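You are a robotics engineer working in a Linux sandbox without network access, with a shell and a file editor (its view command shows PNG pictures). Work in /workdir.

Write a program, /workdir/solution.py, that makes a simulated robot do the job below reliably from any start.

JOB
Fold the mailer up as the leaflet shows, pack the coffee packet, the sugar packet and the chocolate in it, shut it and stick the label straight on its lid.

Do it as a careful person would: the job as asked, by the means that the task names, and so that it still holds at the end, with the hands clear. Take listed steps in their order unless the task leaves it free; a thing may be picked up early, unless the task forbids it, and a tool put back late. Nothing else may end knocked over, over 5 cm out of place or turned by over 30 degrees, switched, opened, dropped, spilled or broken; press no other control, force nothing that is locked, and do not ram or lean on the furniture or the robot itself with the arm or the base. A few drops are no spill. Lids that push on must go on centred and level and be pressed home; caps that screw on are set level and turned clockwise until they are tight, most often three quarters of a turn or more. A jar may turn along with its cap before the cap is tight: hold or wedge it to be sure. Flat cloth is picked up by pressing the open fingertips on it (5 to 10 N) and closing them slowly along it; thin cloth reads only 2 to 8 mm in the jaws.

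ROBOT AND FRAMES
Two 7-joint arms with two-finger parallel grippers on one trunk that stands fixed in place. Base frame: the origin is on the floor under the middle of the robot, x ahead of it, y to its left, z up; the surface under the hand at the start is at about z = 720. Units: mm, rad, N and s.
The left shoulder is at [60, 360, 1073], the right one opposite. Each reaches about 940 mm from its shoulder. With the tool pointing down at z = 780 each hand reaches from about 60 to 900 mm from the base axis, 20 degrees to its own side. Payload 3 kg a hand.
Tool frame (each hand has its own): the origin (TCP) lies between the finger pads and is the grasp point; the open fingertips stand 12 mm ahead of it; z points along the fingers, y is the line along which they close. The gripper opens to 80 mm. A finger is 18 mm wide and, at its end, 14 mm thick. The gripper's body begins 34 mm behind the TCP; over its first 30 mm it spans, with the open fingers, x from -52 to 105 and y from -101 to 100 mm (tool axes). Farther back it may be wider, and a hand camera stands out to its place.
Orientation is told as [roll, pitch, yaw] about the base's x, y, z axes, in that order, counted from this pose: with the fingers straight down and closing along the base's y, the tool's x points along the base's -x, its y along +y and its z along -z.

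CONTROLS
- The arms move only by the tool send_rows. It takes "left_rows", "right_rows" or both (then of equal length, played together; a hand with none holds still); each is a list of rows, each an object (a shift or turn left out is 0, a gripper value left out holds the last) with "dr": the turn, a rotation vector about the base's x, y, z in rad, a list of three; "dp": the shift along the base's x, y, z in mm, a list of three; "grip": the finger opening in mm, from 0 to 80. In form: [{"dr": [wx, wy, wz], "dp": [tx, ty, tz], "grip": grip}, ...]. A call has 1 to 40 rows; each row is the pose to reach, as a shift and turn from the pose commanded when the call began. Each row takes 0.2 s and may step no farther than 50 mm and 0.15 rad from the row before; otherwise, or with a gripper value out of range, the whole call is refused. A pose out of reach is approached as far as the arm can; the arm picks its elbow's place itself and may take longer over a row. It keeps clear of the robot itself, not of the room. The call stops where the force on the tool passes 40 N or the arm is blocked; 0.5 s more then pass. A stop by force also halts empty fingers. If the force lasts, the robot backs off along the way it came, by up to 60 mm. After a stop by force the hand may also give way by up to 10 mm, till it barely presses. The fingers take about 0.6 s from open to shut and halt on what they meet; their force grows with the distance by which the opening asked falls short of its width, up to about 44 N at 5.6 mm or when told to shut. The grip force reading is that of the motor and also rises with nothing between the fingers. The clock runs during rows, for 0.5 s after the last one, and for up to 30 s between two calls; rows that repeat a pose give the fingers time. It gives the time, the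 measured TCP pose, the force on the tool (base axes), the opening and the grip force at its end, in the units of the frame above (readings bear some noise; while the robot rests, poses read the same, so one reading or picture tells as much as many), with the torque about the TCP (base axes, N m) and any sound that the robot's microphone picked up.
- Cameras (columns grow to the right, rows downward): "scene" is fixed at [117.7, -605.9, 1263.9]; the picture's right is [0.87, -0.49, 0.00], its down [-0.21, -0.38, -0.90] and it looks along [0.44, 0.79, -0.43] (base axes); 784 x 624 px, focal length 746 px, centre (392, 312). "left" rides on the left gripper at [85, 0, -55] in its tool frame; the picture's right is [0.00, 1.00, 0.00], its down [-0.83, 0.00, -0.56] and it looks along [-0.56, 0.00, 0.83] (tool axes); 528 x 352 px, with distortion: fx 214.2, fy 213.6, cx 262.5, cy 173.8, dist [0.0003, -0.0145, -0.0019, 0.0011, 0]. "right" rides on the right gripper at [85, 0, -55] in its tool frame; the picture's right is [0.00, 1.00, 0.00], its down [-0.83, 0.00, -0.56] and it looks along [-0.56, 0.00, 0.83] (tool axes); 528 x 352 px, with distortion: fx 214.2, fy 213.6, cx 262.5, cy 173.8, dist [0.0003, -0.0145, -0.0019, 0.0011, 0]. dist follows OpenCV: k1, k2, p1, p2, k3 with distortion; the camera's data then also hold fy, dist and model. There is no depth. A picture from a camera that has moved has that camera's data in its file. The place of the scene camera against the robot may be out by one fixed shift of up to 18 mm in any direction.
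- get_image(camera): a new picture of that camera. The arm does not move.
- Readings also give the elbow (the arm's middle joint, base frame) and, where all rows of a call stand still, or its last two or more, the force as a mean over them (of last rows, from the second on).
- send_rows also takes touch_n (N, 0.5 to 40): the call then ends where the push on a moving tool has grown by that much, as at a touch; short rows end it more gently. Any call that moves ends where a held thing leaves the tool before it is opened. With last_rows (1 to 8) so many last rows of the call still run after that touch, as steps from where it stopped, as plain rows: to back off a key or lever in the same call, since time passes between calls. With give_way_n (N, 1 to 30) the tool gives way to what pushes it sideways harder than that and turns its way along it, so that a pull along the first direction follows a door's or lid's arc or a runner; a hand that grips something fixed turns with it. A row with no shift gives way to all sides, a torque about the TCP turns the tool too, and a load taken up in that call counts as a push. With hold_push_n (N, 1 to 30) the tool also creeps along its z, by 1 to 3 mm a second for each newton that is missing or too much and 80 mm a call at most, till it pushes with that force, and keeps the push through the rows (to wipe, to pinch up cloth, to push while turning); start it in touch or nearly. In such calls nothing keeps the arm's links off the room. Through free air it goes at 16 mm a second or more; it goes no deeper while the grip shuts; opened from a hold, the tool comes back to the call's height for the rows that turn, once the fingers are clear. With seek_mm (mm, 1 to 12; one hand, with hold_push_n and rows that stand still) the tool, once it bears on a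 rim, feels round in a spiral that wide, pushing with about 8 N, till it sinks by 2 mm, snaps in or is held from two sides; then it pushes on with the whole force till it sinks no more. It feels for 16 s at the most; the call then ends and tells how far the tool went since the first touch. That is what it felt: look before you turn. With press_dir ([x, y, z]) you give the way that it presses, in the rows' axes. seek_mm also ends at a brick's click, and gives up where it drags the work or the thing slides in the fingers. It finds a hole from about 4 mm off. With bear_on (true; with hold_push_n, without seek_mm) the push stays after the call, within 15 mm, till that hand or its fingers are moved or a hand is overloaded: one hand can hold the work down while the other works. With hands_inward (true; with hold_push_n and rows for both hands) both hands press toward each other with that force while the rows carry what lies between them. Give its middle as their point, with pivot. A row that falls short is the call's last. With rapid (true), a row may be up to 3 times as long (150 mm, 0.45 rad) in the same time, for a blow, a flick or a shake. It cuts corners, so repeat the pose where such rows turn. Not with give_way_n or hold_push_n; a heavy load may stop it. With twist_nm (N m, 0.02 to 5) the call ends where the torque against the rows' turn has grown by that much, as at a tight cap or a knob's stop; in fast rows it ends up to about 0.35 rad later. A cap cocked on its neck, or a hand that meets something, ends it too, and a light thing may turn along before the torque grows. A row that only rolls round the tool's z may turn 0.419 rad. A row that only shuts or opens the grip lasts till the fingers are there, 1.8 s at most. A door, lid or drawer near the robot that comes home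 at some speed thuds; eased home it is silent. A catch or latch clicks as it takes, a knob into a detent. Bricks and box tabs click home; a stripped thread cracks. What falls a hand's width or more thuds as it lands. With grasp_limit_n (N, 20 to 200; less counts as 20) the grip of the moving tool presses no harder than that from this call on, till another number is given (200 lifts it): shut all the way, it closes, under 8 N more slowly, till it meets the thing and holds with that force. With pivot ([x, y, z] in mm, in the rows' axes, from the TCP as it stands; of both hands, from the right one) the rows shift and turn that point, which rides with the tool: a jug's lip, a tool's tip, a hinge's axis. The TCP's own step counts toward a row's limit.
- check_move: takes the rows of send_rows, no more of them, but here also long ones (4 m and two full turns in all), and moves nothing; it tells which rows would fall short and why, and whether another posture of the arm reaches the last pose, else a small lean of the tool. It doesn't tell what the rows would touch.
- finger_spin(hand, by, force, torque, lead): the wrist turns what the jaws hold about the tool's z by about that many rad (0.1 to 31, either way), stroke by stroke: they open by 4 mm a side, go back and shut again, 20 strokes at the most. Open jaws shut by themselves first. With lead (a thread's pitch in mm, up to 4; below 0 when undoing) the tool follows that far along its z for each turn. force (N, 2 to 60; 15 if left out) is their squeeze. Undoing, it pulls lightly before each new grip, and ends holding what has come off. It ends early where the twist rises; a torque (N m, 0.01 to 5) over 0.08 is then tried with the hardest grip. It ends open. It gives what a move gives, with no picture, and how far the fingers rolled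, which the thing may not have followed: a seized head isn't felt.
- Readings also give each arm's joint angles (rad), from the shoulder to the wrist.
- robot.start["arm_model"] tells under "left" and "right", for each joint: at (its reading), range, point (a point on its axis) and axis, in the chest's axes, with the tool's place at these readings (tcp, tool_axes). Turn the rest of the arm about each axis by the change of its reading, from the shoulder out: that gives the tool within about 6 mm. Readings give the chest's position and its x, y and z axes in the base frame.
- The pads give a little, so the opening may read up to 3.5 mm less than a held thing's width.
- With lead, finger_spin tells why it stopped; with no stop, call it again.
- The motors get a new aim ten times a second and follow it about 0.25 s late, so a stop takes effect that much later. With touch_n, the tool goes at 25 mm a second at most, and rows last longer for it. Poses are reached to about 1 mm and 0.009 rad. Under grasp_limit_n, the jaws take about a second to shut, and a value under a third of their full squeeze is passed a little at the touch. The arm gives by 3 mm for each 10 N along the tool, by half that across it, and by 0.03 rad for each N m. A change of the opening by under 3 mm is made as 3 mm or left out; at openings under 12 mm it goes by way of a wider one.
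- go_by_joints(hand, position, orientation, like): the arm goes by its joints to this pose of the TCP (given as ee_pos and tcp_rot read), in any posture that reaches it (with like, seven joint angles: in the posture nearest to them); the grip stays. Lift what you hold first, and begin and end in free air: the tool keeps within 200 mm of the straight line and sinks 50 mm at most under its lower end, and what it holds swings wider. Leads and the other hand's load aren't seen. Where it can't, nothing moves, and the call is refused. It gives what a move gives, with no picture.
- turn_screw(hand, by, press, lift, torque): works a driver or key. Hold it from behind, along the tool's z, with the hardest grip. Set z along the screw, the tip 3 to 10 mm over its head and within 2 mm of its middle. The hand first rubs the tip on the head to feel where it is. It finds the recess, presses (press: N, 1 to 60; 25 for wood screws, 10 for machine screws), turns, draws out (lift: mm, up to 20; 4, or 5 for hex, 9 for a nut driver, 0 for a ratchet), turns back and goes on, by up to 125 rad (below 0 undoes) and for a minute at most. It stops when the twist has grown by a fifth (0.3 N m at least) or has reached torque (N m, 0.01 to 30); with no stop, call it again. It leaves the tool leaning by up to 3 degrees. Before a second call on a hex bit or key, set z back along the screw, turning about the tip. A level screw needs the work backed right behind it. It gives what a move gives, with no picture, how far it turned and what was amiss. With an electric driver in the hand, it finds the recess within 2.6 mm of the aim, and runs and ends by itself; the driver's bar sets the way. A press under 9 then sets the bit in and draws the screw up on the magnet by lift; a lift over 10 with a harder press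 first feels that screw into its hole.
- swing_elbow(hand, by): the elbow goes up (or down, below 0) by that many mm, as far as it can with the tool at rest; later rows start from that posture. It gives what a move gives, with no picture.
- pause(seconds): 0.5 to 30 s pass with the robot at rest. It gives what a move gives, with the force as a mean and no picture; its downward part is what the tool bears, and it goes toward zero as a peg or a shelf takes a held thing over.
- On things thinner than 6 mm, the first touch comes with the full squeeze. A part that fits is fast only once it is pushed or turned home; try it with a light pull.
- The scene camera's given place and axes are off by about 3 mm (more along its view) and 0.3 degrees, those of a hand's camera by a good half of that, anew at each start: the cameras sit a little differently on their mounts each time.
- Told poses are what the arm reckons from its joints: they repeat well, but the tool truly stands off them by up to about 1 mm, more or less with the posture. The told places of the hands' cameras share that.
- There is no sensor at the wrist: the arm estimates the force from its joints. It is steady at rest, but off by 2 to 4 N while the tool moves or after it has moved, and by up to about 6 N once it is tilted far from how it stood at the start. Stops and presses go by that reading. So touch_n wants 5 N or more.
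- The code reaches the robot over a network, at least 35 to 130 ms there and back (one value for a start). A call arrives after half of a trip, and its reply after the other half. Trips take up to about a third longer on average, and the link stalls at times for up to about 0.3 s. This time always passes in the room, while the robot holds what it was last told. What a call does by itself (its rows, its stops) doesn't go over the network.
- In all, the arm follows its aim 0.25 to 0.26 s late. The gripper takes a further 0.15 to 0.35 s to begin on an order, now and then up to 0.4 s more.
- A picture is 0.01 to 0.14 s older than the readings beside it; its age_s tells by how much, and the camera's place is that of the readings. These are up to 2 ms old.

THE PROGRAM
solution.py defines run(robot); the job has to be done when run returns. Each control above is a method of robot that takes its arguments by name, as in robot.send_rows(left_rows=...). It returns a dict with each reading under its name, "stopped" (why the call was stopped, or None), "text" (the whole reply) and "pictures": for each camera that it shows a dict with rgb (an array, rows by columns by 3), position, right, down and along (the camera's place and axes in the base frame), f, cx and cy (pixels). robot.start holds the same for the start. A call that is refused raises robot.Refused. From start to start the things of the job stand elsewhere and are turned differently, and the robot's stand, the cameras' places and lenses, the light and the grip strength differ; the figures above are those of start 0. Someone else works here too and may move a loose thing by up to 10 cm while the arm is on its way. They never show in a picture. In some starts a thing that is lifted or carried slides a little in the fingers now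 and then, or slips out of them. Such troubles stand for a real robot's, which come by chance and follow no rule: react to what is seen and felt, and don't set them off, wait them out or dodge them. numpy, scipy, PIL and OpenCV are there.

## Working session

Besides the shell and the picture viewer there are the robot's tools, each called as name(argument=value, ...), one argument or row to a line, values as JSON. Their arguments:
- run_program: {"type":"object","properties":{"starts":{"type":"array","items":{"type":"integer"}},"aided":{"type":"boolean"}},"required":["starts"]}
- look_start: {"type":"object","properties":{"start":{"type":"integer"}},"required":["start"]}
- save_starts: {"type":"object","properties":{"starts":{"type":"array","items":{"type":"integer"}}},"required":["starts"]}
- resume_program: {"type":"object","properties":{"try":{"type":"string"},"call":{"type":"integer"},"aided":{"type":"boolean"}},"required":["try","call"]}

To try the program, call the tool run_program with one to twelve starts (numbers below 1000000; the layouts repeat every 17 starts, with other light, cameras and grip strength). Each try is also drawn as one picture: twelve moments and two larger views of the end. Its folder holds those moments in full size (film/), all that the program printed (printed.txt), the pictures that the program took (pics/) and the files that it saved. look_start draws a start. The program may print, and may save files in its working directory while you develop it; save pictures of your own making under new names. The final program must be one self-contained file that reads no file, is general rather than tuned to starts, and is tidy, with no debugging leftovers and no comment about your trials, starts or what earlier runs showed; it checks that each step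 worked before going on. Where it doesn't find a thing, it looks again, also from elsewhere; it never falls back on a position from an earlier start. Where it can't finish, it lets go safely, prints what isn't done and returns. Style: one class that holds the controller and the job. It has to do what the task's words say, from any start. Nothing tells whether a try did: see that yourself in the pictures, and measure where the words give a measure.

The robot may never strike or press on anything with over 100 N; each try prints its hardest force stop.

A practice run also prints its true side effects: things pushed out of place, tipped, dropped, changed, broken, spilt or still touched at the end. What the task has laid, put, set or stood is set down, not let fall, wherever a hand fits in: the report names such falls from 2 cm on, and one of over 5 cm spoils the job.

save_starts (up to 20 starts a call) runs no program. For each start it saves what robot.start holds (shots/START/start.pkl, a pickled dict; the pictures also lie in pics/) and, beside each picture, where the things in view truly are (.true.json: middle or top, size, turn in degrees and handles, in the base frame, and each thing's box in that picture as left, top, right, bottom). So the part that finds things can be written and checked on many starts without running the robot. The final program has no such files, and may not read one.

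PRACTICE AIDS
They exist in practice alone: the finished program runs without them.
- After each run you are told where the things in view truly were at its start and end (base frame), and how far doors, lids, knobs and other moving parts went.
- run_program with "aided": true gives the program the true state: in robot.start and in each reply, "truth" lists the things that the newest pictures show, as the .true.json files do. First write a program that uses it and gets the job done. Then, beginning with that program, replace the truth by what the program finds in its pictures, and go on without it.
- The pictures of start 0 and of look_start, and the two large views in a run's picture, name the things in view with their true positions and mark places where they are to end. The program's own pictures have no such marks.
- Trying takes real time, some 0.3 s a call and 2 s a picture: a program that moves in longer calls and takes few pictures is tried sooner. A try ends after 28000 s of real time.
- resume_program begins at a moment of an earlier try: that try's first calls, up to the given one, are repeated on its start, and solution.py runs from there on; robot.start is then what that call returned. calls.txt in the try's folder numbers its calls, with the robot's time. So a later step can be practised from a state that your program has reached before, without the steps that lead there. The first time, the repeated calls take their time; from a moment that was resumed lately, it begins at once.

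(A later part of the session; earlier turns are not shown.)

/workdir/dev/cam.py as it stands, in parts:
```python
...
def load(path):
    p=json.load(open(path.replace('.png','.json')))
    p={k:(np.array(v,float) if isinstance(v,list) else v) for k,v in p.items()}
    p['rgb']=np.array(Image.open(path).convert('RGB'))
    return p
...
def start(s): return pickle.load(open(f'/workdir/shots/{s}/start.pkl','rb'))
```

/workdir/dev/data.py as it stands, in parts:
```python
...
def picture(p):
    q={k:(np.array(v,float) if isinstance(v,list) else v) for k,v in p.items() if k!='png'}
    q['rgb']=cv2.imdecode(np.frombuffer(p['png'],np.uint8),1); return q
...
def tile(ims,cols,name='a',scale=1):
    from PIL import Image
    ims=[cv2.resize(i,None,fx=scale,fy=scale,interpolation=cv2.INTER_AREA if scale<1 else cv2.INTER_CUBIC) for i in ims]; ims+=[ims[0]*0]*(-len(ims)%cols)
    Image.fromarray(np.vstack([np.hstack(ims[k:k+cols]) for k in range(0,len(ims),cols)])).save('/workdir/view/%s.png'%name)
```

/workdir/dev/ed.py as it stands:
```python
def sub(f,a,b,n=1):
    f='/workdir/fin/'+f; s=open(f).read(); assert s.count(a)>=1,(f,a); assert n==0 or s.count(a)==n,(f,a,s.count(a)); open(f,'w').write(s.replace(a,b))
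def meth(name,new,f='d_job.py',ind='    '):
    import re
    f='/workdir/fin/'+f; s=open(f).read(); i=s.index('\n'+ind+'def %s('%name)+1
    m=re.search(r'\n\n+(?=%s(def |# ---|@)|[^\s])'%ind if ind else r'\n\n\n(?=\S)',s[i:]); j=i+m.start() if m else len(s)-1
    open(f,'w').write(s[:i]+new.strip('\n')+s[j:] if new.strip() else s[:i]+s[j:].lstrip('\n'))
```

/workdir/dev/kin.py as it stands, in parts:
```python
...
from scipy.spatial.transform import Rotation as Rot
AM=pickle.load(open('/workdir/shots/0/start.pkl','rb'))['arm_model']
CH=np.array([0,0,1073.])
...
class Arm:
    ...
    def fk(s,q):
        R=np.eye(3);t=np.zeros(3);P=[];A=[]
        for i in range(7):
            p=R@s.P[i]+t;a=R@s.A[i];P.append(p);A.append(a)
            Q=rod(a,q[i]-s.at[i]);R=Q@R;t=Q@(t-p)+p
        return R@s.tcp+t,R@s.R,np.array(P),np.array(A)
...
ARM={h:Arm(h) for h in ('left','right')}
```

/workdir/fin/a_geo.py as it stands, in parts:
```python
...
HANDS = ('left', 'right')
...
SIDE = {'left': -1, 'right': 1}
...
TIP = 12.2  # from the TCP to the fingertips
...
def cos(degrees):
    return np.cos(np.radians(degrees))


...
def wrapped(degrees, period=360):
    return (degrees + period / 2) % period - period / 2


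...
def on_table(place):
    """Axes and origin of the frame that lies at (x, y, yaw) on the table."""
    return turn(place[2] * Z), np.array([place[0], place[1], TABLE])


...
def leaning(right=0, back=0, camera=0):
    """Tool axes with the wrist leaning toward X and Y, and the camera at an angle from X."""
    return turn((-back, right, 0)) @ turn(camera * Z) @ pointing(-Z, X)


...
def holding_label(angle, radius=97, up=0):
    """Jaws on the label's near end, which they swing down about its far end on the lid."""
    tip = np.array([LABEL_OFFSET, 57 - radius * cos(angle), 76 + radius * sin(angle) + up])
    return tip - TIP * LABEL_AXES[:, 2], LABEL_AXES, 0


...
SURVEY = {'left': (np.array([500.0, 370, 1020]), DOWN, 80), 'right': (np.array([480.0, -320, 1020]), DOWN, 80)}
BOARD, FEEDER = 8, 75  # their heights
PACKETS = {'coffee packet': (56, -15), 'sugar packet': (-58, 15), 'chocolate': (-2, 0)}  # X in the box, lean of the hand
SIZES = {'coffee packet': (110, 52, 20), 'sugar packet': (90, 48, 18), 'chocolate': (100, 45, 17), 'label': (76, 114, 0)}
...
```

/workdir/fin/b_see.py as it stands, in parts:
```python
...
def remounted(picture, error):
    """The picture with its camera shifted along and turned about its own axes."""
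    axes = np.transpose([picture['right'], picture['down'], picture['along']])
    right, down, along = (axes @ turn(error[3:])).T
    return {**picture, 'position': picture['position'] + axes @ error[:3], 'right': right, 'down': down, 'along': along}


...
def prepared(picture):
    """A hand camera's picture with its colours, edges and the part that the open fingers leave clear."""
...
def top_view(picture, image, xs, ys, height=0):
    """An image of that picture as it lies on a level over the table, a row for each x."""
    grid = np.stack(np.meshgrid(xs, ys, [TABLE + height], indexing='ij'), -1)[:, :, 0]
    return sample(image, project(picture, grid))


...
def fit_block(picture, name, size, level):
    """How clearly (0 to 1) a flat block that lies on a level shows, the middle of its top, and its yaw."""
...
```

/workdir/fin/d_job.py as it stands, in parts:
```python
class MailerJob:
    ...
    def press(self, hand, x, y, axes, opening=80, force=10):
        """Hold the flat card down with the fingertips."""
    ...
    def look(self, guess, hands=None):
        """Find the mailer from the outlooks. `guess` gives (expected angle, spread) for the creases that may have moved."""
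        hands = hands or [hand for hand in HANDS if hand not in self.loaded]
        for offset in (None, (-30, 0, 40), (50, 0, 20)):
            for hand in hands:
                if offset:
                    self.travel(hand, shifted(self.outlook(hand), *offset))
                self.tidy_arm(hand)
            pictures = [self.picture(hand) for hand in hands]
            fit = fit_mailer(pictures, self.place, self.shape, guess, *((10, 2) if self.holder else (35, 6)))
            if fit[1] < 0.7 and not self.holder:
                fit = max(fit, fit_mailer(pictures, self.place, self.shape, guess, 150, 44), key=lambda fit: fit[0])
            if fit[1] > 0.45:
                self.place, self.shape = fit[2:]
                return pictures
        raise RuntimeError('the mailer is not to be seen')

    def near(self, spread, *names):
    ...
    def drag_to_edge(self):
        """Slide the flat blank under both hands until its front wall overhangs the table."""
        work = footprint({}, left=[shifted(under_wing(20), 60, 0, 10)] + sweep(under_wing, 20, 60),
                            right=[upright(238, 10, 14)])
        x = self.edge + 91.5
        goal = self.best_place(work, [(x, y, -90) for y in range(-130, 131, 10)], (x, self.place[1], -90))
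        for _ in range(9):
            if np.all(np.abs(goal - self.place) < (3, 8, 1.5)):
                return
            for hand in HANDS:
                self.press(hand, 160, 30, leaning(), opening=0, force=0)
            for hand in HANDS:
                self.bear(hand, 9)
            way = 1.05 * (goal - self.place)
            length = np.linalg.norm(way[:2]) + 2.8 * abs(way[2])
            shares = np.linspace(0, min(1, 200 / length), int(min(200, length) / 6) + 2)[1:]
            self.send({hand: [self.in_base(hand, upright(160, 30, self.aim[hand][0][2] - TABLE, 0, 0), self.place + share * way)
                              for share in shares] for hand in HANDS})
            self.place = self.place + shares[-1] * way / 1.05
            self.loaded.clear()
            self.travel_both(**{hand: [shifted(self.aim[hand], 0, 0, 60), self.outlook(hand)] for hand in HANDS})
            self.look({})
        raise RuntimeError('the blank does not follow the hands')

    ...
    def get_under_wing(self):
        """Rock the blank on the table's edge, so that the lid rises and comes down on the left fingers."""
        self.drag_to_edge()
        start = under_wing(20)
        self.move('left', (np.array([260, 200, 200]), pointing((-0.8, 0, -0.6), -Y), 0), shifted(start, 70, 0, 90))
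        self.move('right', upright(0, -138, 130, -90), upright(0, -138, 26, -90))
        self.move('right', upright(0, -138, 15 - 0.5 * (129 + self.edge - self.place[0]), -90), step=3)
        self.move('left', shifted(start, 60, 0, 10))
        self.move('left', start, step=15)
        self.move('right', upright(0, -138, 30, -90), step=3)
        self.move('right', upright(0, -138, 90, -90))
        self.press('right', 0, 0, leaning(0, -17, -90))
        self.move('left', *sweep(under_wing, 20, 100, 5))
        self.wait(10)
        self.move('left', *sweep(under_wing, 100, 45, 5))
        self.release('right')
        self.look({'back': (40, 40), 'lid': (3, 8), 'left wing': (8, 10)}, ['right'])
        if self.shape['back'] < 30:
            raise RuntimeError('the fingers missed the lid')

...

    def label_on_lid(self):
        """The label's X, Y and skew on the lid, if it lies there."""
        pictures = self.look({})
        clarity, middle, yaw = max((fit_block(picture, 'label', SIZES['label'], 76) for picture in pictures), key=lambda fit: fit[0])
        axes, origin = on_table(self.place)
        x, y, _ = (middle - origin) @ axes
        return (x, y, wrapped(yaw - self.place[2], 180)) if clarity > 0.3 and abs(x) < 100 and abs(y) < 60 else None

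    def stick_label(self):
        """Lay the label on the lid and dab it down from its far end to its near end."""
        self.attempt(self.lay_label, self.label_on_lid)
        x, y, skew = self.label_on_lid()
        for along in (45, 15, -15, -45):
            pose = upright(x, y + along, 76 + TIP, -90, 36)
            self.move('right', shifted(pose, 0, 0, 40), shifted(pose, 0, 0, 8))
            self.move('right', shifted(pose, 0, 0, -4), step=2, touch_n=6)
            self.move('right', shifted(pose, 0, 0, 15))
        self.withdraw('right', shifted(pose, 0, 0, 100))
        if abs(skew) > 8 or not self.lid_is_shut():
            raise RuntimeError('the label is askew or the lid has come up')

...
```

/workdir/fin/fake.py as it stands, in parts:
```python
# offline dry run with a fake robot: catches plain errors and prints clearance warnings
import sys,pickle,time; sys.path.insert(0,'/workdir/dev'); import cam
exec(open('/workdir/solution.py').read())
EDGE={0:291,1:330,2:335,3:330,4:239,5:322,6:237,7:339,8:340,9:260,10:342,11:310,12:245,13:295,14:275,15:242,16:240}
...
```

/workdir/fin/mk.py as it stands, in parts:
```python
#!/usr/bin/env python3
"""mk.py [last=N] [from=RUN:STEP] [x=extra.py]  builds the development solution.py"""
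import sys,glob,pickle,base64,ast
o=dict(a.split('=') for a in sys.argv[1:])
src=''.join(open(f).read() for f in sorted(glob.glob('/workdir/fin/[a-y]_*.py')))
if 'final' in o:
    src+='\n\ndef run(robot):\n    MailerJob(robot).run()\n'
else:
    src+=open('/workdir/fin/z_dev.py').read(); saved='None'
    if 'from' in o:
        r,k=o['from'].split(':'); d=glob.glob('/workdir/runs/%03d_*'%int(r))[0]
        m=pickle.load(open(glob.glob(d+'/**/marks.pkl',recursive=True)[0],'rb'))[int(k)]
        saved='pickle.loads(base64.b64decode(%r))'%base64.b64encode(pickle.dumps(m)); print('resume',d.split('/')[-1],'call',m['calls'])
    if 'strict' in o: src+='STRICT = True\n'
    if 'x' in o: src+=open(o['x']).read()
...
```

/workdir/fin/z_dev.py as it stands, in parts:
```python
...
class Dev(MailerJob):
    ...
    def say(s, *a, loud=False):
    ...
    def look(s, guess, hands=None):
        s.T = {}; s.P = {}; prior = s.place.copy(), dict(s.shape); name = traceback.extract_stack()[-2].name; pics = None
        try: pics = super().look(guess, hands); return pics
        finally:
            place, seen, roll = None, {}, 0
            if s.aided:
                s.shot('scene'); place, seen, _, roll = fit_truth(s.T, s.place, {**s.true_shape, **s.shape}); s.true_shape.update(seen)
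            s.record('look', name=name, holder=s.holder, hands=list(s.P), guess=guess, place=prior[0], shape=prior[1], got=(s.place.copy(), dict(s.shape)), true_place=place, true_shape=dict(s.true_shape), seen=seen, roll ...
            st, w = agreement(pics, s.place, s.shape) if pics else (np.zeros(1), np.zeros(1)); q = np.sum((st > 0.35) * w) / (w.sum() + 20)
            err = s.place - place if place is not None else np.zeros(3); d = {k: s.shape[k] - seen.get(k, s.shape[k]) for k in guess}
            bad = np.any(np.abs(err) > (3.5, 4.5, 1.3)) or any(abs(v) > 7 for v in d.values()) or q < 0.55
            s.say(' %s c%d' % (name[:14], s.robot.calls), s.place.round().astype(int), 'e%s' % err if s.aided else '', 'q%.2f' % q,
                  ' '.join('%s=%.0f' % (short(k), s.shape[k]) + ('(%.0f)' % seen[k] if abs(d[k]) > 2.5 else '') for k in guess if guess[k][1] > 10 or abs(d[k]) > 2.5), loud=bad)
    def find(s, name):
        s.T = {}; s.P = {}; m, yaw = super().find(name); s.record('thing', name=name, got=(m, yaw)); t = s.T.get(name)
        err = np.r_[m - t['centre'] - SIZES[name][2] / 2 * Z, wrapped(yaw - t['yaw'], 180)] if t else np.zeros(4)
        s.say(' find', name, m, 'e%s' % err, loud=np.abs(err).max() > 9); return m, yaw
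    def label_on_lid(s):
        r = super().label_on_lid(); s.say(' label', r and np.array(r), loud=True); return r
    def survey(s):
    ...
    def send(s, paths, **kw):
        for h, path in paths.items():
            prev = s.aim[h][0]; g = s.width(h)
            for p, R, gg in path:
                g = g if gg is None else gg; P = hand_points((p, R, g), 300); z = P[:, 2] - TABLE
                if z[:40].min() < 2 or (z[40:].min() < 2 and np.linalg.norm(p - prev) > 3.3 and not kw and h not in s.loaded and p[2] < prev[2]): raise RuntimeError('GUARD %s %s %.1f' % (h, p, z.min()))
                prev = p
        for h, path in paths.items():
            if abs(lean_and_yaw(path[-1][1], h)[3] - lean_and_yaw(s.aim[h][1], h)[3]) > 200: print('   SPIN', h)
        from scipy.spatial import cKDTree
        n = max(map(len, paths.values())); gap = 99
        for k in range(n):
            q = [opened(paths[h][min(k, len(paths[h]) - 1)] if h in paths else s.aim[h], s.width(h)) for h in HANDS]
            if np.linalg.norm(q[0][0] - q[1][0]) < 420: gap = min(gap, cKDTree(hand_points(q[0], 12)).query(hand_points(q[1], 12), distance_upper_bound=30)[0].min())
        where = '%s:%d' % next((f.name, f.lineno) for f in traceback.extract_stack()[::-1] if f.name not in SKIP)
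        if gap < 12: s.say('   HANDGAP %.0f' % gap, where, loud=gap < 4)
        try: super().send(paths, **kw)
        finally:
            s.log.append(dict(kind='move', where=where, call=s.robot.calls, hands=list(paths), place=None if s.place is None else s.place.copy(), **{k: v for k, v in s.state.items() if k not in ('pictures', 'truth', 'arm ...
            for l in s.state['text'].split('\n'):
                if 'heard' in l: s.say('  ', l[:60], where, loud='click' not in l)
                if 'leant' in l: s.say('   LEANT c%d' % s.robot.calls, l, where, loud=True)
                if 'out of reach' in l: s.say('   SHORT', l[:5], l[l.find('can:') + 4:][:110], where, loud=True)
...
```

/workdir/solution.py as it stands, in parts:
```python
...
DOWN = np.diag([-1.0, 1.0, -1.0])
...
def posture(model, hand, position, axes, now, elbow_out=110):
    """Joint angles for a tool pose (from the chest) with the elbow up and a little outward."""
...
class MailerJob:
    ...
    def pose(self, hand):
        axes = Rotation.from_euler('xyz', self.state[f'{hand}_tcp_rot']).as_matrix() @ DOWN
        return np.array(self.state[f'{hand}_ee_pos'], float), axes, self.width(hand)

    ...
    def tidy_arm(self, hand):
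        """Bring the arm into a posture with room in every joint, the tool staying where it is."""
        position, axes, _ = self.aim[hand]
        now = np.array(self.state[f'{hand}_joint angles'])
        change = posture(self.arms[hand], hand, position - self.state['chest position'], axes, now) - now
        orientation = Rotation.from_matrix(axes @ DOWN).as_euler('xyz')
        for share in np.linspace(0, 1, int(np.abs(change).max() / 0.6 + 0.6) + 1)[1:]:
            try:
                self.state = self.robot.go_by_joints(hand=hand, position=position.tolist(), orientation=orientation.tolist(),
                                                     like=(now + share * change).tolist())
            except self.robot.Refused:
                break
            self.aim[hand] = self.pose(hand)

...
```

resume_program(
  try="087_start7",
  call=17,
  aided=true,
)

```text
start 7: the program ran to its end; ended at 1108 s after 574 calls; force stops 0; side effects: none; picture: runs/088_start7/film.png
truly, at the start (base frame, mm): mailer middle [485.0, -36.0, 721.0], turned -91.0 degrees; coffee packet middle [521.0, 327.0, 738.0], turned -94.0 degrees; mailer inside top [489.0, -36.0, 723.0], turned -91.0 degrees; sugar packet middle [608.0, 315.0, 737.0], turned -99.0 degrees; chocolate middle [695.0, 304.0, 736.0], turned -95.0 degrees; label middle [667.0, -465.0, 795.0], turned -89.0 degrees; order board middle [615.0, 315.0, 735.0], turned -97.0 degrees; mailer right outer wall middle [482.0, -181.0, 721.0], turned to 0.0 degrees (shut 90.0, open 0.0); mailer left inner wall middle [490.0, 188.0, 721.0], turned to 0.0 degrees (shut 90.0, open 0.0); mailer right wall top middle [481.0, -221.0, 721.0], turned to 0.0 degrees (shut 90.0, open 0.0); mailer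 right back ear middle [587.0, -175.0, 721.0], turned to 0.0 degrees (shut 90.0, open 0.0); mailer left wall top middle [490.0, 149.0, 721.0], turned to 0.0 degrees (shut 90.0, open 0.0); mailer right inner wall middle [480.0, -260.0, 721.0], turned to 0.0 degrees (shut 90.0, open 0.0); mailer right front ear middle [378.0, -170.0, 721.0], turned to -0.0 degrees (shut 90.0, open 0.0); mailer back wall middle [591.0, -38.0, 721.0], turned to -0.0 degrees (shut 90.0, open 0.0); mailer left outer wall middle [489.0, 109.0, 721.0], turned to 0.0 degrees (shut 90.0, open 0.0)
truly, at the end (base frame, mm): label middle [453.0, -11.0, 794.0], turned -89.0 degrees; mailer left wall top middle [456.0, 108.0, 795.0], turned to 80.2 degrees (shut 90.0, open 0.0); mailer right wall top middle [460.0, -102.0, 795.0], turned to 77.8 degrees (shut 90.0, open 0.0); mailer left lid wing middle [457.0, 100.0, 765.0], turned to 89.2 degrees (shut 90.0, open 0.0); mailer right lid wing middle [461.0, -94.0, 764.0], turned to 89.2 degrees (shut 90.0, open 0.0); mailer left outer wall middle [456.0, 111.0, 758.0], turned to 89.7 degrees (shut 90.0, open 0.0); mailer right outer wall middle [461.0, -105.0, 758.0], turned to 89.7 degrees (shut 90.0, open 0.0); mailer left inner wall middle [456.0, 104.0, 760.0], turned to 99.2 degrees (shut 90.0, open 0.0); mailer right inner wall middle [460.0, -98.0, 760.0], turned to 101.5 degrees (shut 90.0, open 0.0); mailer lid middle [459.0, 3.0, 792.0], turned to 91.3 degrees (shut 90.0, open 0.0); mailer front wall middle [389.0, 1.0, 758.0], turned to 89.3 degrees (shut 90.0, open 0.0); mailer back wall middle [527.0, 5.0, 758.0], turned to 90.6 degrees (shut 90.0, open 0.0); order board middle [615.0, 315.0, 735.0], turned -97.0 degrees; label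 feeder middle [693.0, -465.0, 757.0], turned -89.0 degrees
truly, parts that move: mailer right outer wall turns from 90 (shut) to 0 (open) degrees: 0 at the start, 0 to 90.3 on the way, 89.7 at the end; mailer left inner wall turns from 90 (shut) to 0 (open) degrees: 0 at the start, -0.2 to 114.6 on the way, 99.2 at the end; mailer right wall top turns from 90 (shut) to 0 (open) degrees: 0 at the start, -0.1 to 90.9 on the way, 77.8 at the end; mailer right back ear turns from 90 (shut) to 0 (open) degrees: 0 at the start, -19.9 to 147.6 on the way, 89.6 at the end; mailer left wall top turns from 90 (shut) to 0 (open) degrees: 0 at the start, -0.2 to 99.3 on the way, 80.2 at the end; mailer right inner wall turns from 90 (shut) to 0 (open) degrees: 0 at the start, -0.1 to 117.3 on the way, 101.5 at the end; mailer right front ear turns from 90 (shut) to 0 (open) degrees: -0 at the start, -0 to 141.7 on the way, 89.6 at the end; mailer back wall turns from 90 (shut) to 0 (open) degrees: -0 at the start, -1.3 to 144.7 on the way, 90.6 at the end
   LEANT c117 the right wrist leant on something, up to 7 N get_under_wing:1042
   LEANT c120 the right wrist leant on something, up to 4 N get_under_wing:1044
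 prepare c370 [472 -32 -88] e[0.5 4.6 0.4] q0.79 back=90 LW=-56(-51)
 label [ 9.6 -4.1 -2. ]
 label [ 9.5 -4.1 -2.3]
DONE
```

```bash
cd /workdir; ls runs | tail -3; cut -c1-140 runs/088_start7/dev.txt
```

```text
086_start7
087_start7
088_start7
#1 c17
 drag_to_edge c44 [434 -50 -90] e[-0.  -0.6  0. ] q0.95 
 drag_to_edge c73 [434 -50 -90] e[-0.  -0.8  0.1] q0.95 
 drag_to_edge c102 [433 -49 -90] e[ 0.1 -0.6  0.1] q0.95 
   LEANT c117 the right wrist leant on something, up to 7 N get_under_wing:1042
   LEANT c120 the right wrist leant on something, up to 4 N get_under_wing:1044
 get_under_wing c129 [417 -54 -90] e[-0.1 -1.1  0.1] q0.87 back=47
 raise_back_wal c147 [415 -55 -86] e[ 0.7 -1.8  0.1] q0.85 back=136 LBE=-5(-2)
 raise_back_wal c155 [405 -56 -83] e[ 0.4 -1.4 -0. ] q0.86 back=132
 back_wall_stan c175 [397 -58 -79] e[ 0.1 -0.9 -0. ] q0.90 back=85
#2 c175
 blank_is_tippe c181 [404 -55 -79] e[ 0.4 -0.2 -0. ] q0.94 base=69 back=69
 front_wall_sta c195 [470 -30 -90] e[-0.1 -1.5  0.2] q0.71 back=65
#3 c195
 prepare c202 [471 -31 -89] e[-0.1 -1.9  0.2] q0.72 back=65 lid=2(-0)
 wing_is_back c219 [471 -31 -89] e[-0.5 -2.6  0.2] q0.62 back=83 RW=-53
 ears_are_folde c243 [472 -30 -89] e[ 0.2 -2.5  0. ] q0.63 back=71 RBE=85 RFE=84
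 prepare c259 [472 -26 -89] e[-1.3  1.  -0.2] q0.82 back=70
 wing_is_back c273 [474 -25 -89] e[-0.1  2.3  0.1] q0.73 back=84 LW=-53
 ears_are_folde c295 [474 -25 -89] e[0.  2.2 0.2] q0.87 back=73 LBE=88 LFE=82
#4 c295
 prepare c311 [471 -35 -89] e[-0.8 -3.6  0.4] q0.60 back=73
 flap_is_up c325 [472 -37 -88] e[-0.3 -2.   0. ] q0.61 ROW=48(45) back=68 RFE=83(86)
 back_wall_is_s c332 [472 -38 -88] e[-0.1 -1.9  0.1] q0.69 back=85 ROW=47(44)
   heard: click, click roll_side_wall:1201
 side_wall_is_l c354 [472 -38 -89] e[-0.1 -1.7  0.1] q0.65 ROW=89
 prepare c370 [472 -32 -88] e[0.5 4.6 0.4] q0.79 back=90 LW=-56(-51)
 flap_is_up c383 [476 -29 -88] e[0.8 3.2 0.4] q0.78 LOW=49(46) back=90
   heard: click, click roll_side_wall:1201
 side_wall_is_l c404 [474 -28 -87] e[0.4 2.1 0.3] q0.71 LOW=90
#5 c404
 leave_open_box c416 [471   1 -90] e[ 0.3 -0.1  0.3] q0.73 RW=-51(-54)
#6 c416
 find coffee packet [520.8 327.  748. ] e[-0.2  0.   0.  -0.3]
 find coffee packet [520.7 328.1 748. ] e[-0.3  1.1  0.  -0.6]
 pack c430 [470  -1 -90] e[-0.2 -2.3  0.3] q0.68 
#7 c437
 find sugar packet [608.2 316.  746. ] e[ 0.2  1.   0.  -0.6]
 find sugar packet [607.7 316.5 746. ] e[-0.3  1.5  0.  -0.4]
 pack c449 [470  -1 -90] e[-0.2 -2.4  0.2] q0.69 
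#8 c456
 find chocolate [701.  302.4 737. ] e[ 6.  -1.6 -7.5 -0.3]
 find chocolate [646.1 331.5 745. ] e[ 1.1  0.5  0.5 -0.7]
 find chocolate [644.9 331.7 745. ] e[-0.1  0.7  0.5 -0.4]
 pack c470 [470  -1 -90] e[-0.1 -2.1  0.1] q0.76 
#9 c477
 shut c483 [471   1 -90] e[0.3 0.2 0.2] q0.80 RW=-50(-54)
 wing_is_in c500 [471   3 -90] e[0.  1.7 0.4] q0.85 LW=88
   HANDGAP 8 steady:1015
   HANDGAP 7 steady:1015
   HANDGAP 7 steady:1016
   HANDGAP 6 let_go_of_side_wall:1024
   HANDGAP 5 let_go_of_side_wall:1026
 wing_is_in c519 [470   1 -90] e[-0.4 -2.2  0.1] q0.83 RW=88
   HANDGAP 8 fold_tuck:1282
   HANDGAP 9 fold_tuck:1283
   HANDGAP 8 fold_tuck:1284
 tuck_is_bent c534 [470   4 -90] e[-0.4  1.8 -0.1] q0.91 tuck=64 lid=-0
 lid_is_shut c544 [456   4 -89] e[-1.6  0.4 -0.2] q0.77 lid=87(91)
#10 c544
 find label [ 664.3 -462.7  795. ] e[-2.7  2.3  0.   0.4]
 find label [ 668.7 -466.2  795. ] e[ 1.7 -1.2  0.   0.2]
 lay_label c558 [456   6 -89] e[-1.8  2.6 -0.2] q0.83 
 label_on_lid c571 [456   4 -89] e[-1.7  0.9 -0.2] q0.77 
 label [ 9.6 -4.1 -2. ]
 label_on_lid c574 [456   4 -89] e[-1.8  0.6  0. ] q0.77 
 label [ 9.5 -4.1 -2.3]
 lid_is_shut c591 [457   4 -89] e[-1.3  0.5 -0. ] q0.78 lid=89
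DONE
```

View /workdir/runs/088_start7/film.png

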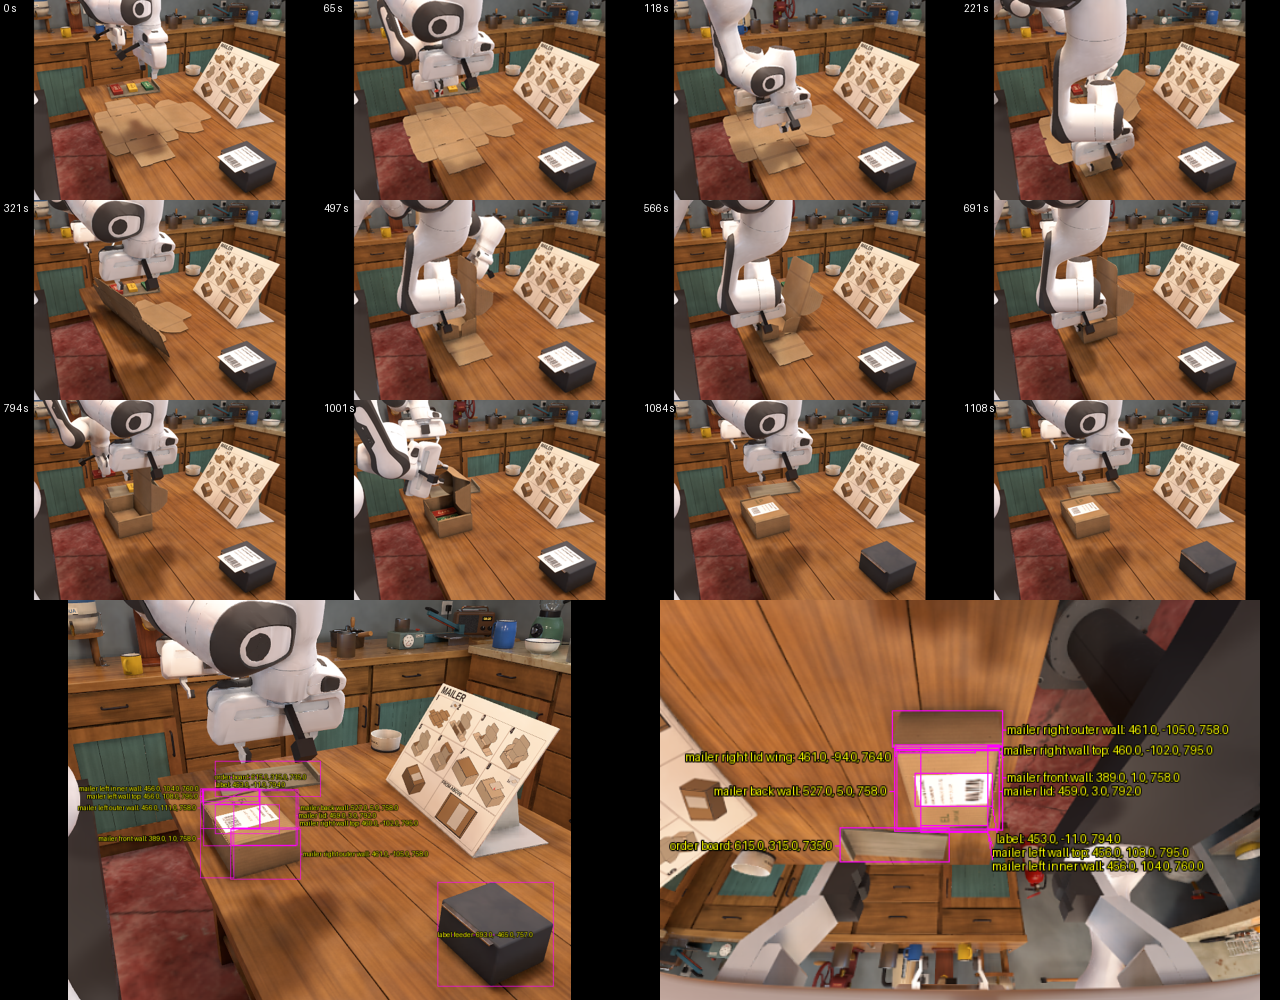

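```bash
cd /workdir; ls -l --time-style=full-iso runs/088_start7 runs/087_start7 runs/086_start7| cut -c24-; cd dev; python - <<'E'
from data import *
L=[e for e in pickle.load(open('/workdir/runs/088_start7/log.pkl','rb')) if e['kind']=='look' and e['name']=='label_on_lid']
e=L[0]; print(e['T'].get('label'), e['T']['mailer lid'], e['true_place'], e['got'][0])
ims=[]
for h in HANDS:
    p=remounted(prepared(picture(e['pics'][h])),e['mounting'][h])
    for lev in (74,76): print(h,lev,fit_block(p,'label',SIZES['label'],lev))
    ims.append(top_view(p,p['rgb'],np.arange(560,350,-0.5),np.arange(130,-130,-0.5),74))
tile(ims,2)
E
```

```text
t    1241 1970-01-01 00:00:00.000000000 +0000 calls.txt
t    1082 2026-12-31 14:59:24.525594069 +0000 dev.txt
t    4096 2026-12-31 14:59:53.117595436 +0000 film
t 1667417 1970-01-01 00:00:00.000000000 +0000 film.png
t 4168840 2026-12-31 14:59:27.556583280 +0000 log.pkl
t    6460 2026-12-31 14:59:27.559716965 +0000 marks.pkl
t    4096 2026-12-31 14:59:27.536726810 +0000 pics
t     488 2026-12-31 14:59:24.525594069 +0000 printed.txt
t   80584 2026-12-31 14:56:00.099322175 +0000 solution.py



t    1367 1970-01-01 00:00:00.000000000 +0000 calls.txt
t    1022 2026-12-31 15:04:48.841609574 +0000 dev.txt
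t    4096 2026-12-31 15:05:33.489611708 +0000 film
t 1592589 1970-01-01 00:00:00.000000000 +0000 film.png
t 4507874 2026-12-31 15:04:52.036818053 +0000 log.pkl
t    6460 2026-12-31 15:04:52.037609726 +0000 marks.pkl
t    4096 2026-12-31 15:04:52.015022350 +0000 pics
t     371 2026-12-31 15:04:48.841609574 +0000 printed.txt
t   80758 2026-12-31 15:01:13.062969057 +0000 solution.py



t    13292 1970-01-01 00:00:00.000000000 +0000 calls.txt
t     3448 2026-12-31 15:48:32.073734981 +0000 dev.txt
t     4096 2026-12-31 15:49:00.721736350 +0000 film
t  1613713 1970-01-01 00:00:00.000000000 +0000 film.png
t 18081617 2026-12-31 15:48:32.089734981 +0000 log.pkl
t    41751 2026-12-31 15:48:32.093734981 +0000 marks.pkl
t    12288 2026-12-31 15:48:32.028407388 +0000 pics
t      282 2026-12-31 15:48:32.073734981 +0000 printed.txt
t    85861 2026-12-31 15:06:51.659443984 +0000 solution.py
{'name': 'label', 'centre': [453.0, -11.0, 794.0], 'size': [76.0, 114.0, 0.0], 'yaw': -89.0, 'tilt': 2, 'foot_top_z': [792.0, 796.0]} {'name': 'mailer lid', 'centre': [458.0, 3.0, 792.0], 'moves': 'turns', 'axis': [0.02, -1.0, 0.0], 'pivot': [526.0, 4.0, 794.0], 'now': 90.9, 'shut_open': [90.0, 0.0]} [458.1   3.  -88.8] [456.4   3.8 -88.9]
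left 74 (np.float32(0.64608014), array([452.5,  -8.4, 794. ]), np.float64(89.14159291157782))
left 76 (np.float32(0.6554711), array([452.5,  -5.8, 796. ]), np.float64(89.05516793660495))
right 74 (np.float32(0.5012157), array([452.9, -15. , 794. ]), np.float64(92.27021559924367))
right 76 (np.float32(0.53648806), array([453. , -17.1, 796. ]), np.float64(92.23997627913835))
```

View /workdir/view/a.png

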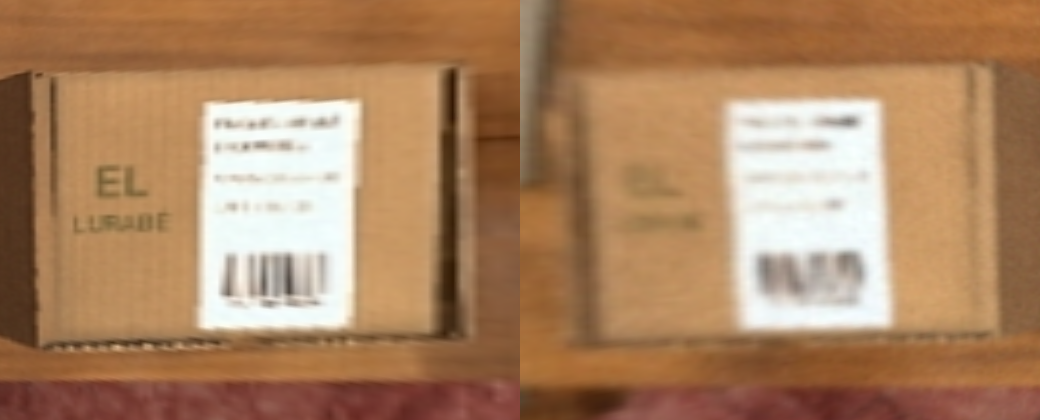

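```bash
cd /workdir/runs; for d in 07[5-9]_* 08[0-8]_*; do a=$(stat -c %Y $d/solution.py); b=$(stat -c %Y $d/printed.txt); echo $d $(date -d @$a +%H:%M:%S) $((b-a))s  $(tail -1 $d/calls.txt); done; python - <<'E'
import re,collections,pickle
T=collections.Counter(); N=collections.Counter(); last=0; tt={}
for l in open('/workdir/runs/088_start7/calls.txt'):
    m=re.match(r'(\d+) ([\d.]+) s (\w+)',l)
    if m: t=float(m[2]); T[m[3]]+=t-last; N[m[3]]+=1; tt[int(m[1])]=t; last=t
print(T,N)
M=pickle.load(open('/workdir/runs/088_start7/marks.pkl','rb'))
print([(k,v['calls'],tt.get(v['calls'])) for k,v in M.items()])
E
head -20 088_start7/calls.txt; nproc
```

```text
075_start7 07:30:29 406s 117 210.8 s get_image
076_start7 08:12:16 786s 195 392.3 s get_image
077_start7 08:28:45 1308s 388 795.1 s get_image
078_start0 08:51:28 17s 17 14.4 s get_image
078_start10 08:51:30 16s 19 12.8 s get_image
078_start15 08:51:30 180s 83 139.1 s get_image
078_start4 08:51:30 16s 19 12.0 s get_image
079_start0 08:55:53 27s 21 34.4 s get_image
079_start10 08:55:55 34s 24 31.8 s get_image
079_start15 08:55:55 36s 25 37.0 s get_image
079_start4 08:55:55 37s 25 37.1 s get_image
080_start0 08:58:49 93s 48 71.3 s get_image
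081_start0 10:08:13 228s 93 175.1 s get_image
082_start0 10:13:19 191s 93 167.6 s get_image
083_start0 10:18:09 537s 162 329.1 s get_image
084_start0 12:29:05 662s 197 412.1 s get_image
085_start0 14:29:45 1044s 206 438.0 s get_image
086_start7 14:56:00 204s 62 107.6 s get_image
087_start7 15:01:13 215s 68 112.8 s get_image
088_start7 15:06:51 2501s 591 1108.3 s get_image
Counter({'send_rows': 814.9000000000001, 'go_by_joints': 240.4000000000001, 'get_image': 52.99999999999979}) Counter({'send_rows': 349, 'go_by_joints': 137, 'get_image': 105})
[(1, 17, 18.0), (2, 175, 307.1), (3, 195, 341.8), (4, 295, 565.6), (5, 404, 754.2), (6, 416, 767.8), (7, 437, 804.9), (8, 456, 838.3), (9, 477, 868.4), (10, 544, 1030.1), (11, 591, 1108.3)]
1 2.1 s send_rows
2 2.2 s get_image
3 2.3 s get_image
4 6.8 s get_image
5 7.2 s get_image
6 7.6 s get_image
7 8.1 s get_image
8 11.8 s send_rows
9 13.3 s go_by_joints
10 14.7 s go_by_joints
11 16.2 s go_by_joints
12 16.2 s get_image
13 16.4 s get_image
14 16.8 s get_image
15 17.4 s get_image
16 17.5 s get_image
17 18.0 s get_image
18 19.7 s send_rows
19 21.4 s go_by_joints
20 23.2 s go_by_joints
2
```

```bash
cd /workdir/dev; cat > /tmp/k.py <<'E'
import re,pickle,sys
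sys.path.insert(0,'/workdir/dev')
exec(open('/workdir/solution.py').read())
from kin import ARM
st=pickle.load(open('/workdir/shots/7/start.pkl','rb'))
calls={int(m[1]):(float(m[2]),m[3]) for m in (re.match(r'(\d+) ([\d.]+) s (\w+)',l) for l in open('/workdir/runs/088_start7/calls.txt')) if m}
L=[e for e in pickle.load(open('/workdir/runs/088_start7/log.pkl','rb')) if e['kind']=='move']
for a,b in zip(L,L[1:]):
    n=[c for c in range(a['call']+1,b['call']) if calls[c][1]=='go_by_joints']
    if n and (a['call']>102 or a['call']<45):
        o=''
        for h in HANDS:
            R=Rotation.from_euler('xyz',a[h+'_tcp_rot']).as_matrix()@DOWN; p=np.array(a[h+'_ee_pos']); now=np.array(a[h+'_joint angles'])
            if h in a['hands'] or p[2]>1000:
                q=posture(st['arm_model'][h],h,p-(0,0,1073),R,now); P0=ARM[h].fk(now)[2]; P1=ARM[h].fk(q)[2]
                if np.abs(q-now).max()>0.24: o+=' %s %s>%s el%.0f wr%.0f'%(h[0],now[[0,1,2,4,5,6]].round(1),q[[0,1,2,4]].round(1),np.linalg.norm(P0[3]-P1[3]),np.linalg.norm(P0[5]-P1[5]))
        print(a['call'],a['where'][:11],len(n),o.replace('  ',' '))
E
OMP_NUM_THREADS=1 python /tmp/k.py
```

```text
18 drag_to_edg 3  l [ 1.3 0.6 -0.8 0.8 0.6 -1.7]>[-0.3 0.5 0.7 -0.7] el242 wr86
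24 drag_to_edg 3  r [ 1.1 0.4 -0.7 0.7 0.5 -1.7]>[-0.5 0.5 0.8 -0.7] el209 wr82
33 drag_to_edg 8  l [-0.4 -0.5 0.8 0.9 1. -1.8]>[ 1.1 -0.5 -0.7 -0.1] el234 wr59 r [-2.1 0.8 2.2 -0.4 0.9 -1.1]>[ 0.7 -0.6 -0.6 -0. ] el91 wr24
110 get_under_w 2  r [ 1.  0.3 -0.3 -0.8 0.1 1.4]>[-0.1 0.4 0.7 -1.4] el120 wr33
123 get_under_w 4  r [-1.8 1.1 2. -0.8 1.1 -0.8]>[ 0.7 -0.6 -0.6 -0. ] el210 wr50
130 raise_back_ 3  r [ 0.9 0.2 -0.6 0.4 0.2 -1.7]>[-1.  0.3 1. -0.9] el152 wr78
140 raise_back_ 5  r [-2.  0.8 2.1 -0.5 0.9 -1. ]>[ 0.7 -0.6 -0.6 -0. ] el120 wr32
156 raise_back_ 3  r [ 0.9 0.2 -0.6 0.4 0.3 -1.8]>[-1.  0.3 1. -0.8] el160 wr78
167 raise_back_ 5  r [-2.1 0.8 2.2 -0.5 0.9 -1. ]>[ 0.7 -0.6 -0.6 -0. ] el110 wr29
177 tip_blank:1 1  l [ 0.8 -0.4 -0.4 0.2 0.7 -1.3]>[ 1.2 -0.5 -0.7 -0.1] el61 wr19
182 take_front_ 2  l [ 1. -0.2 -0.2 -0.5 0.4 -0.2]>[ 2. -0.4 -1.2 -1. ] el101 wr28
203 turn_wing_b 3  r [ 0.6 0.6 -0.7 0.8 1.5 -1.8]>[-0.7 0.7 0.9 0.1] el198 wr43
214 turn_wing_b 3  r [-0.9 -0.6 1.  1.  1.2 -2.1]>[ 1. -0.5 -0.8 -0. ] el282 wr64
220 fold_ears:1 3  r [ 1.  0.5 -1.  1.3 1. -2.2]>[-0.9 0.5 1.  0.3] el229 wr47
230 fold_ears:1 2  r [-0.7 -0.4 1.2 0.7 0.7 -0.2]>[-1.6 0.4 1.9 -0.4] el227 wr69
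239 fold_ears:1 2  r [-0.3 -0.4 0.5 0.6 0.9 -1.8]>[ 1. -0.5 -0.8 -0. ] el166 wr43
244 hold:997 1  r [ 1.1 -0.2 -0.8 0.1 0.4 -1.3]>[ 1.4 -0.4 -1.2 -0.4] el68 wr30
256 hold:1008 1  l [ 0.8 -0.3 -0.4 0.2 0.7 -1.4]>[ 1.2 -0.4 -0.9 -0.1] el70 wr21
260 turn_wing_b 3  l [ 1.  0.6 -1.  1.  1.4 -1.9]>[-0.7 0.6 0.9 0.1] el226 wr46
281 fold_ears:1 2  l [-0.4 -0.1 0.9 0.3 0.6 0.2]>[-1.3 0.4 1.8 -0.5] el147 wr48
290 fold_ears:1 3  l [-0.4 -0.4 0.7 0.7 0.9 -1.7]>[ 1.2 -0.4 -0.9 -0.1] el181 wr48
296 hold:997 1  l [ 1.4 -0.1 -0.9 0.2 0.4 -1.2]>[ 1.8 -0.3 -1.4 -0.4] el79 wr36
308 hold:1008 1  r [ 1.4 -0.9 -1.2 -0.7 0.9 -0.8]>[ 1. -0.5 -0.8 -0. ] el163 wr41
313 raise_flap: 1  r [ 1.  0. -1.1 0.9 0.8 -0.9]>[ 1.4 -0.4 -1.6 0.3] el130 wr33
327 stand_back_ 3  r [ 2.4 0.5 -2.3 0.8 1.1 -2. ]>[ 1. -0.5 -0.8 -0. ] el227 wr55
349 roll_side_w 3  r [ 2.4 0.5 -2.3 0.8 1. -2. ]>[ 1. -0.5 -0.8 -0. ] el224 wr54
355 hold:997 1  r [ 1.1 -0.2 -0.8 0.1 0.4 -1.4]>[ 1.4 -0.4 -1.2 -0.4] el67 wr28
367 hold:1008 1  l [ 1.7 -1. -1.3 -0.8 1. -0.6]>[ 1.2 -0.4 -0.9 -0.1] el196 wr48
400 roll_side_w 2  l [ 1.7 -1.2 -1.3 -1.  1.2 -0.5]>[ 1.2 -0.4 -0.9 -0.1] el267 wr58
412 leave_open_ 1  r [ 1.5 -1. -1.3 -0.8 1. -0.7]>[ 1.1 -0.5 -0.8 -0.1] el186 wr46
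419 home_in:892 3  l [ 0.6 0.3 -0.5 0.4 0.4 -1.9]>[-0.9 0.4 0.8 -0.7] el166 wr68
440 home_in:892 1  l [-1.  0.9 1.1 -1.1 0.9 -1. ]>[-0.7 0.6 0.7 -0.6] el125 wr24
459 home_in:892 1  l [-0.1 0.7 0.2 -0.2 0.7 -1.4]>[-0.5 0.8 0.6 -0.7] el75 wr21
478 shut:1321 2  l [-0.1 -0.3 0.3 0.6 0.9 -1.7]>[ 1.1 -0.5 -0.8 -0.1] el144 wr39
484 steady:1015 2  r [ 0.2 -0.3 0.1 -0.5 0.2 0.8]>[ 1.3 -0.4 -1. -1.2] el121 wr43
490 fold_wing:1 1  l [ 1.3 0.1 -1.1 0.4 1.2 -2. ]>[ 1.9 -0.4 -1.7 -0.1] el146 wr34
497 fold_wing:1 1  l [ 1.6 -1.1 -1.3 -0.9 1.1 -0.6]>[ 1.1 -0.5 -0.8 -0.1] el225 wr53
501 steady:1015 2  l [ 0.2 -0.3 0.1 -0.5 0.2 0.8]>[ 1.2 -0.4 -1. -1.2] el121 wr44
509 fold_wing:1 1  r [ 1.9 -1.1 -1.5 -0.7 1.3 -1.1]>[ 1.9 -0.4 -1.7 -0.1] el191 wr42
516 fold_wing:1 1  r [ 1.6 -1.1 -1.3 -0.9 1.1 -0.6]>[ 1.1 -0.5 -0.8 -0.1] el224 wr52
520 fold_tuck:1 1  r [ 1. -0.3 -0.7 -0.2 1. -1.1]>[ 1.3 -0.4 -1. -0.4] el51 wr12
531 let_go_of_s 1  l [ 1.6 -1.1 -1.3 -0.9 1.1 -0.7]>[ 1.1 -0.5 -0.8 -0. ] el222 wr52
547 home_in:892 4  r [ 1.4 -1.3 -1.9 -2.5 0.5 -0.4]>[-1.  0.6 0.7 -0.1] el274 wr133
564 lay_label:1 4  r [-1.5 1.4 1.9 -1.1 1.3 -0.5]>[ 1. -0.5 -0.8 -0. ] el326 wr66
```

```bash
cd /workdir/fin; PYTHONPATH=/workdir/dev python - <<'E'
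from ed import *
sub('d_job.py',"np.abs(goal - self.place) < (3, 8, 1.5)","np.abs(goal - self.place) < (5, 10, 2)")
sub('d_job.py',"self.press('right', 0, 0, leaning(0, -17, -90))","self.press('right', 0, -14, leaning(0, -19, -90))")
sub('d_job.py','''                self.place, self.shape = fit[2:]
''','''                self.place, self.shape = fit[2:]
                if len(hands) == 1 and self.shape['front'] > 45:  # from one side, a standing box looks a little too near
                    self.place[1] += 2 * SIDE[hands[0]]
''')
meth('label_on_lid','''
    def label_on_lid(self):
        """The label's X, Y and skew on the lid, if it lies there."""
        fits = [fit_block(picture, 'label', SIZES['label'], LID) for picture in self.look({})]
        axes, origin = on_table(self.place)
        found = [(*((middle - origin) @ axes)[:2], wrapped(yaw - self.place[2], 180)) for clarity, middle, yaw in fits if clarity > 0.3]
        found = [place for place in found if abs(place[0]) < 100 and abs(place[1]) < 60]
        return tuple(np.mean(found, 0)) if found else None
''')
sub('a_geo.py',"BOARD, FEEDER = 8, 75  # their heights","BOARD, FEEDER, LID = 8, 75, 74  # their heights")
sub('a_geo.py',"57 - radius * cos(angle), 76 + radius","61 - radius * cos(angle), LID + 2 + radius")
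sub('d_job.py',"76 + TIP, -90, 36","LID + 2 + TIP, -90, 36")
sub('z_dev.py',"s.say(' label', r and np.array(r), loud=True)","s.say(' label', r and np.array(r))")
sub('z_dev.py',"s.say('   LEANT c%d' % s.robot.calls, l, where, loud=True)","s.say('   LEANT c%d' % s.robot.calls, l[4:16], l[-5:], where, loud=True)")
sub('z_dev.py',"(3.5, 4.5, 1.3)) or any(abs(v) > 7","(4, 4.5, 1.5)) or any(abs(v) > 9")
sub('z_dev.py',"loud=np.abs(err).max() > 9","loud=np.abs(err).max() > 12")
E
./mk.py; OMP_NUM_THREADS=1 python fake.py 7
```

```text
DONE
7 9s 723 383 l[469, -30, -90]:22 l[469, -30, -90]:22 r[469, -30, -90]:20 l[469, -30, -90]:22 r[459, -30, -90]:22 r[470, 0, -90]:139 
    {}
```

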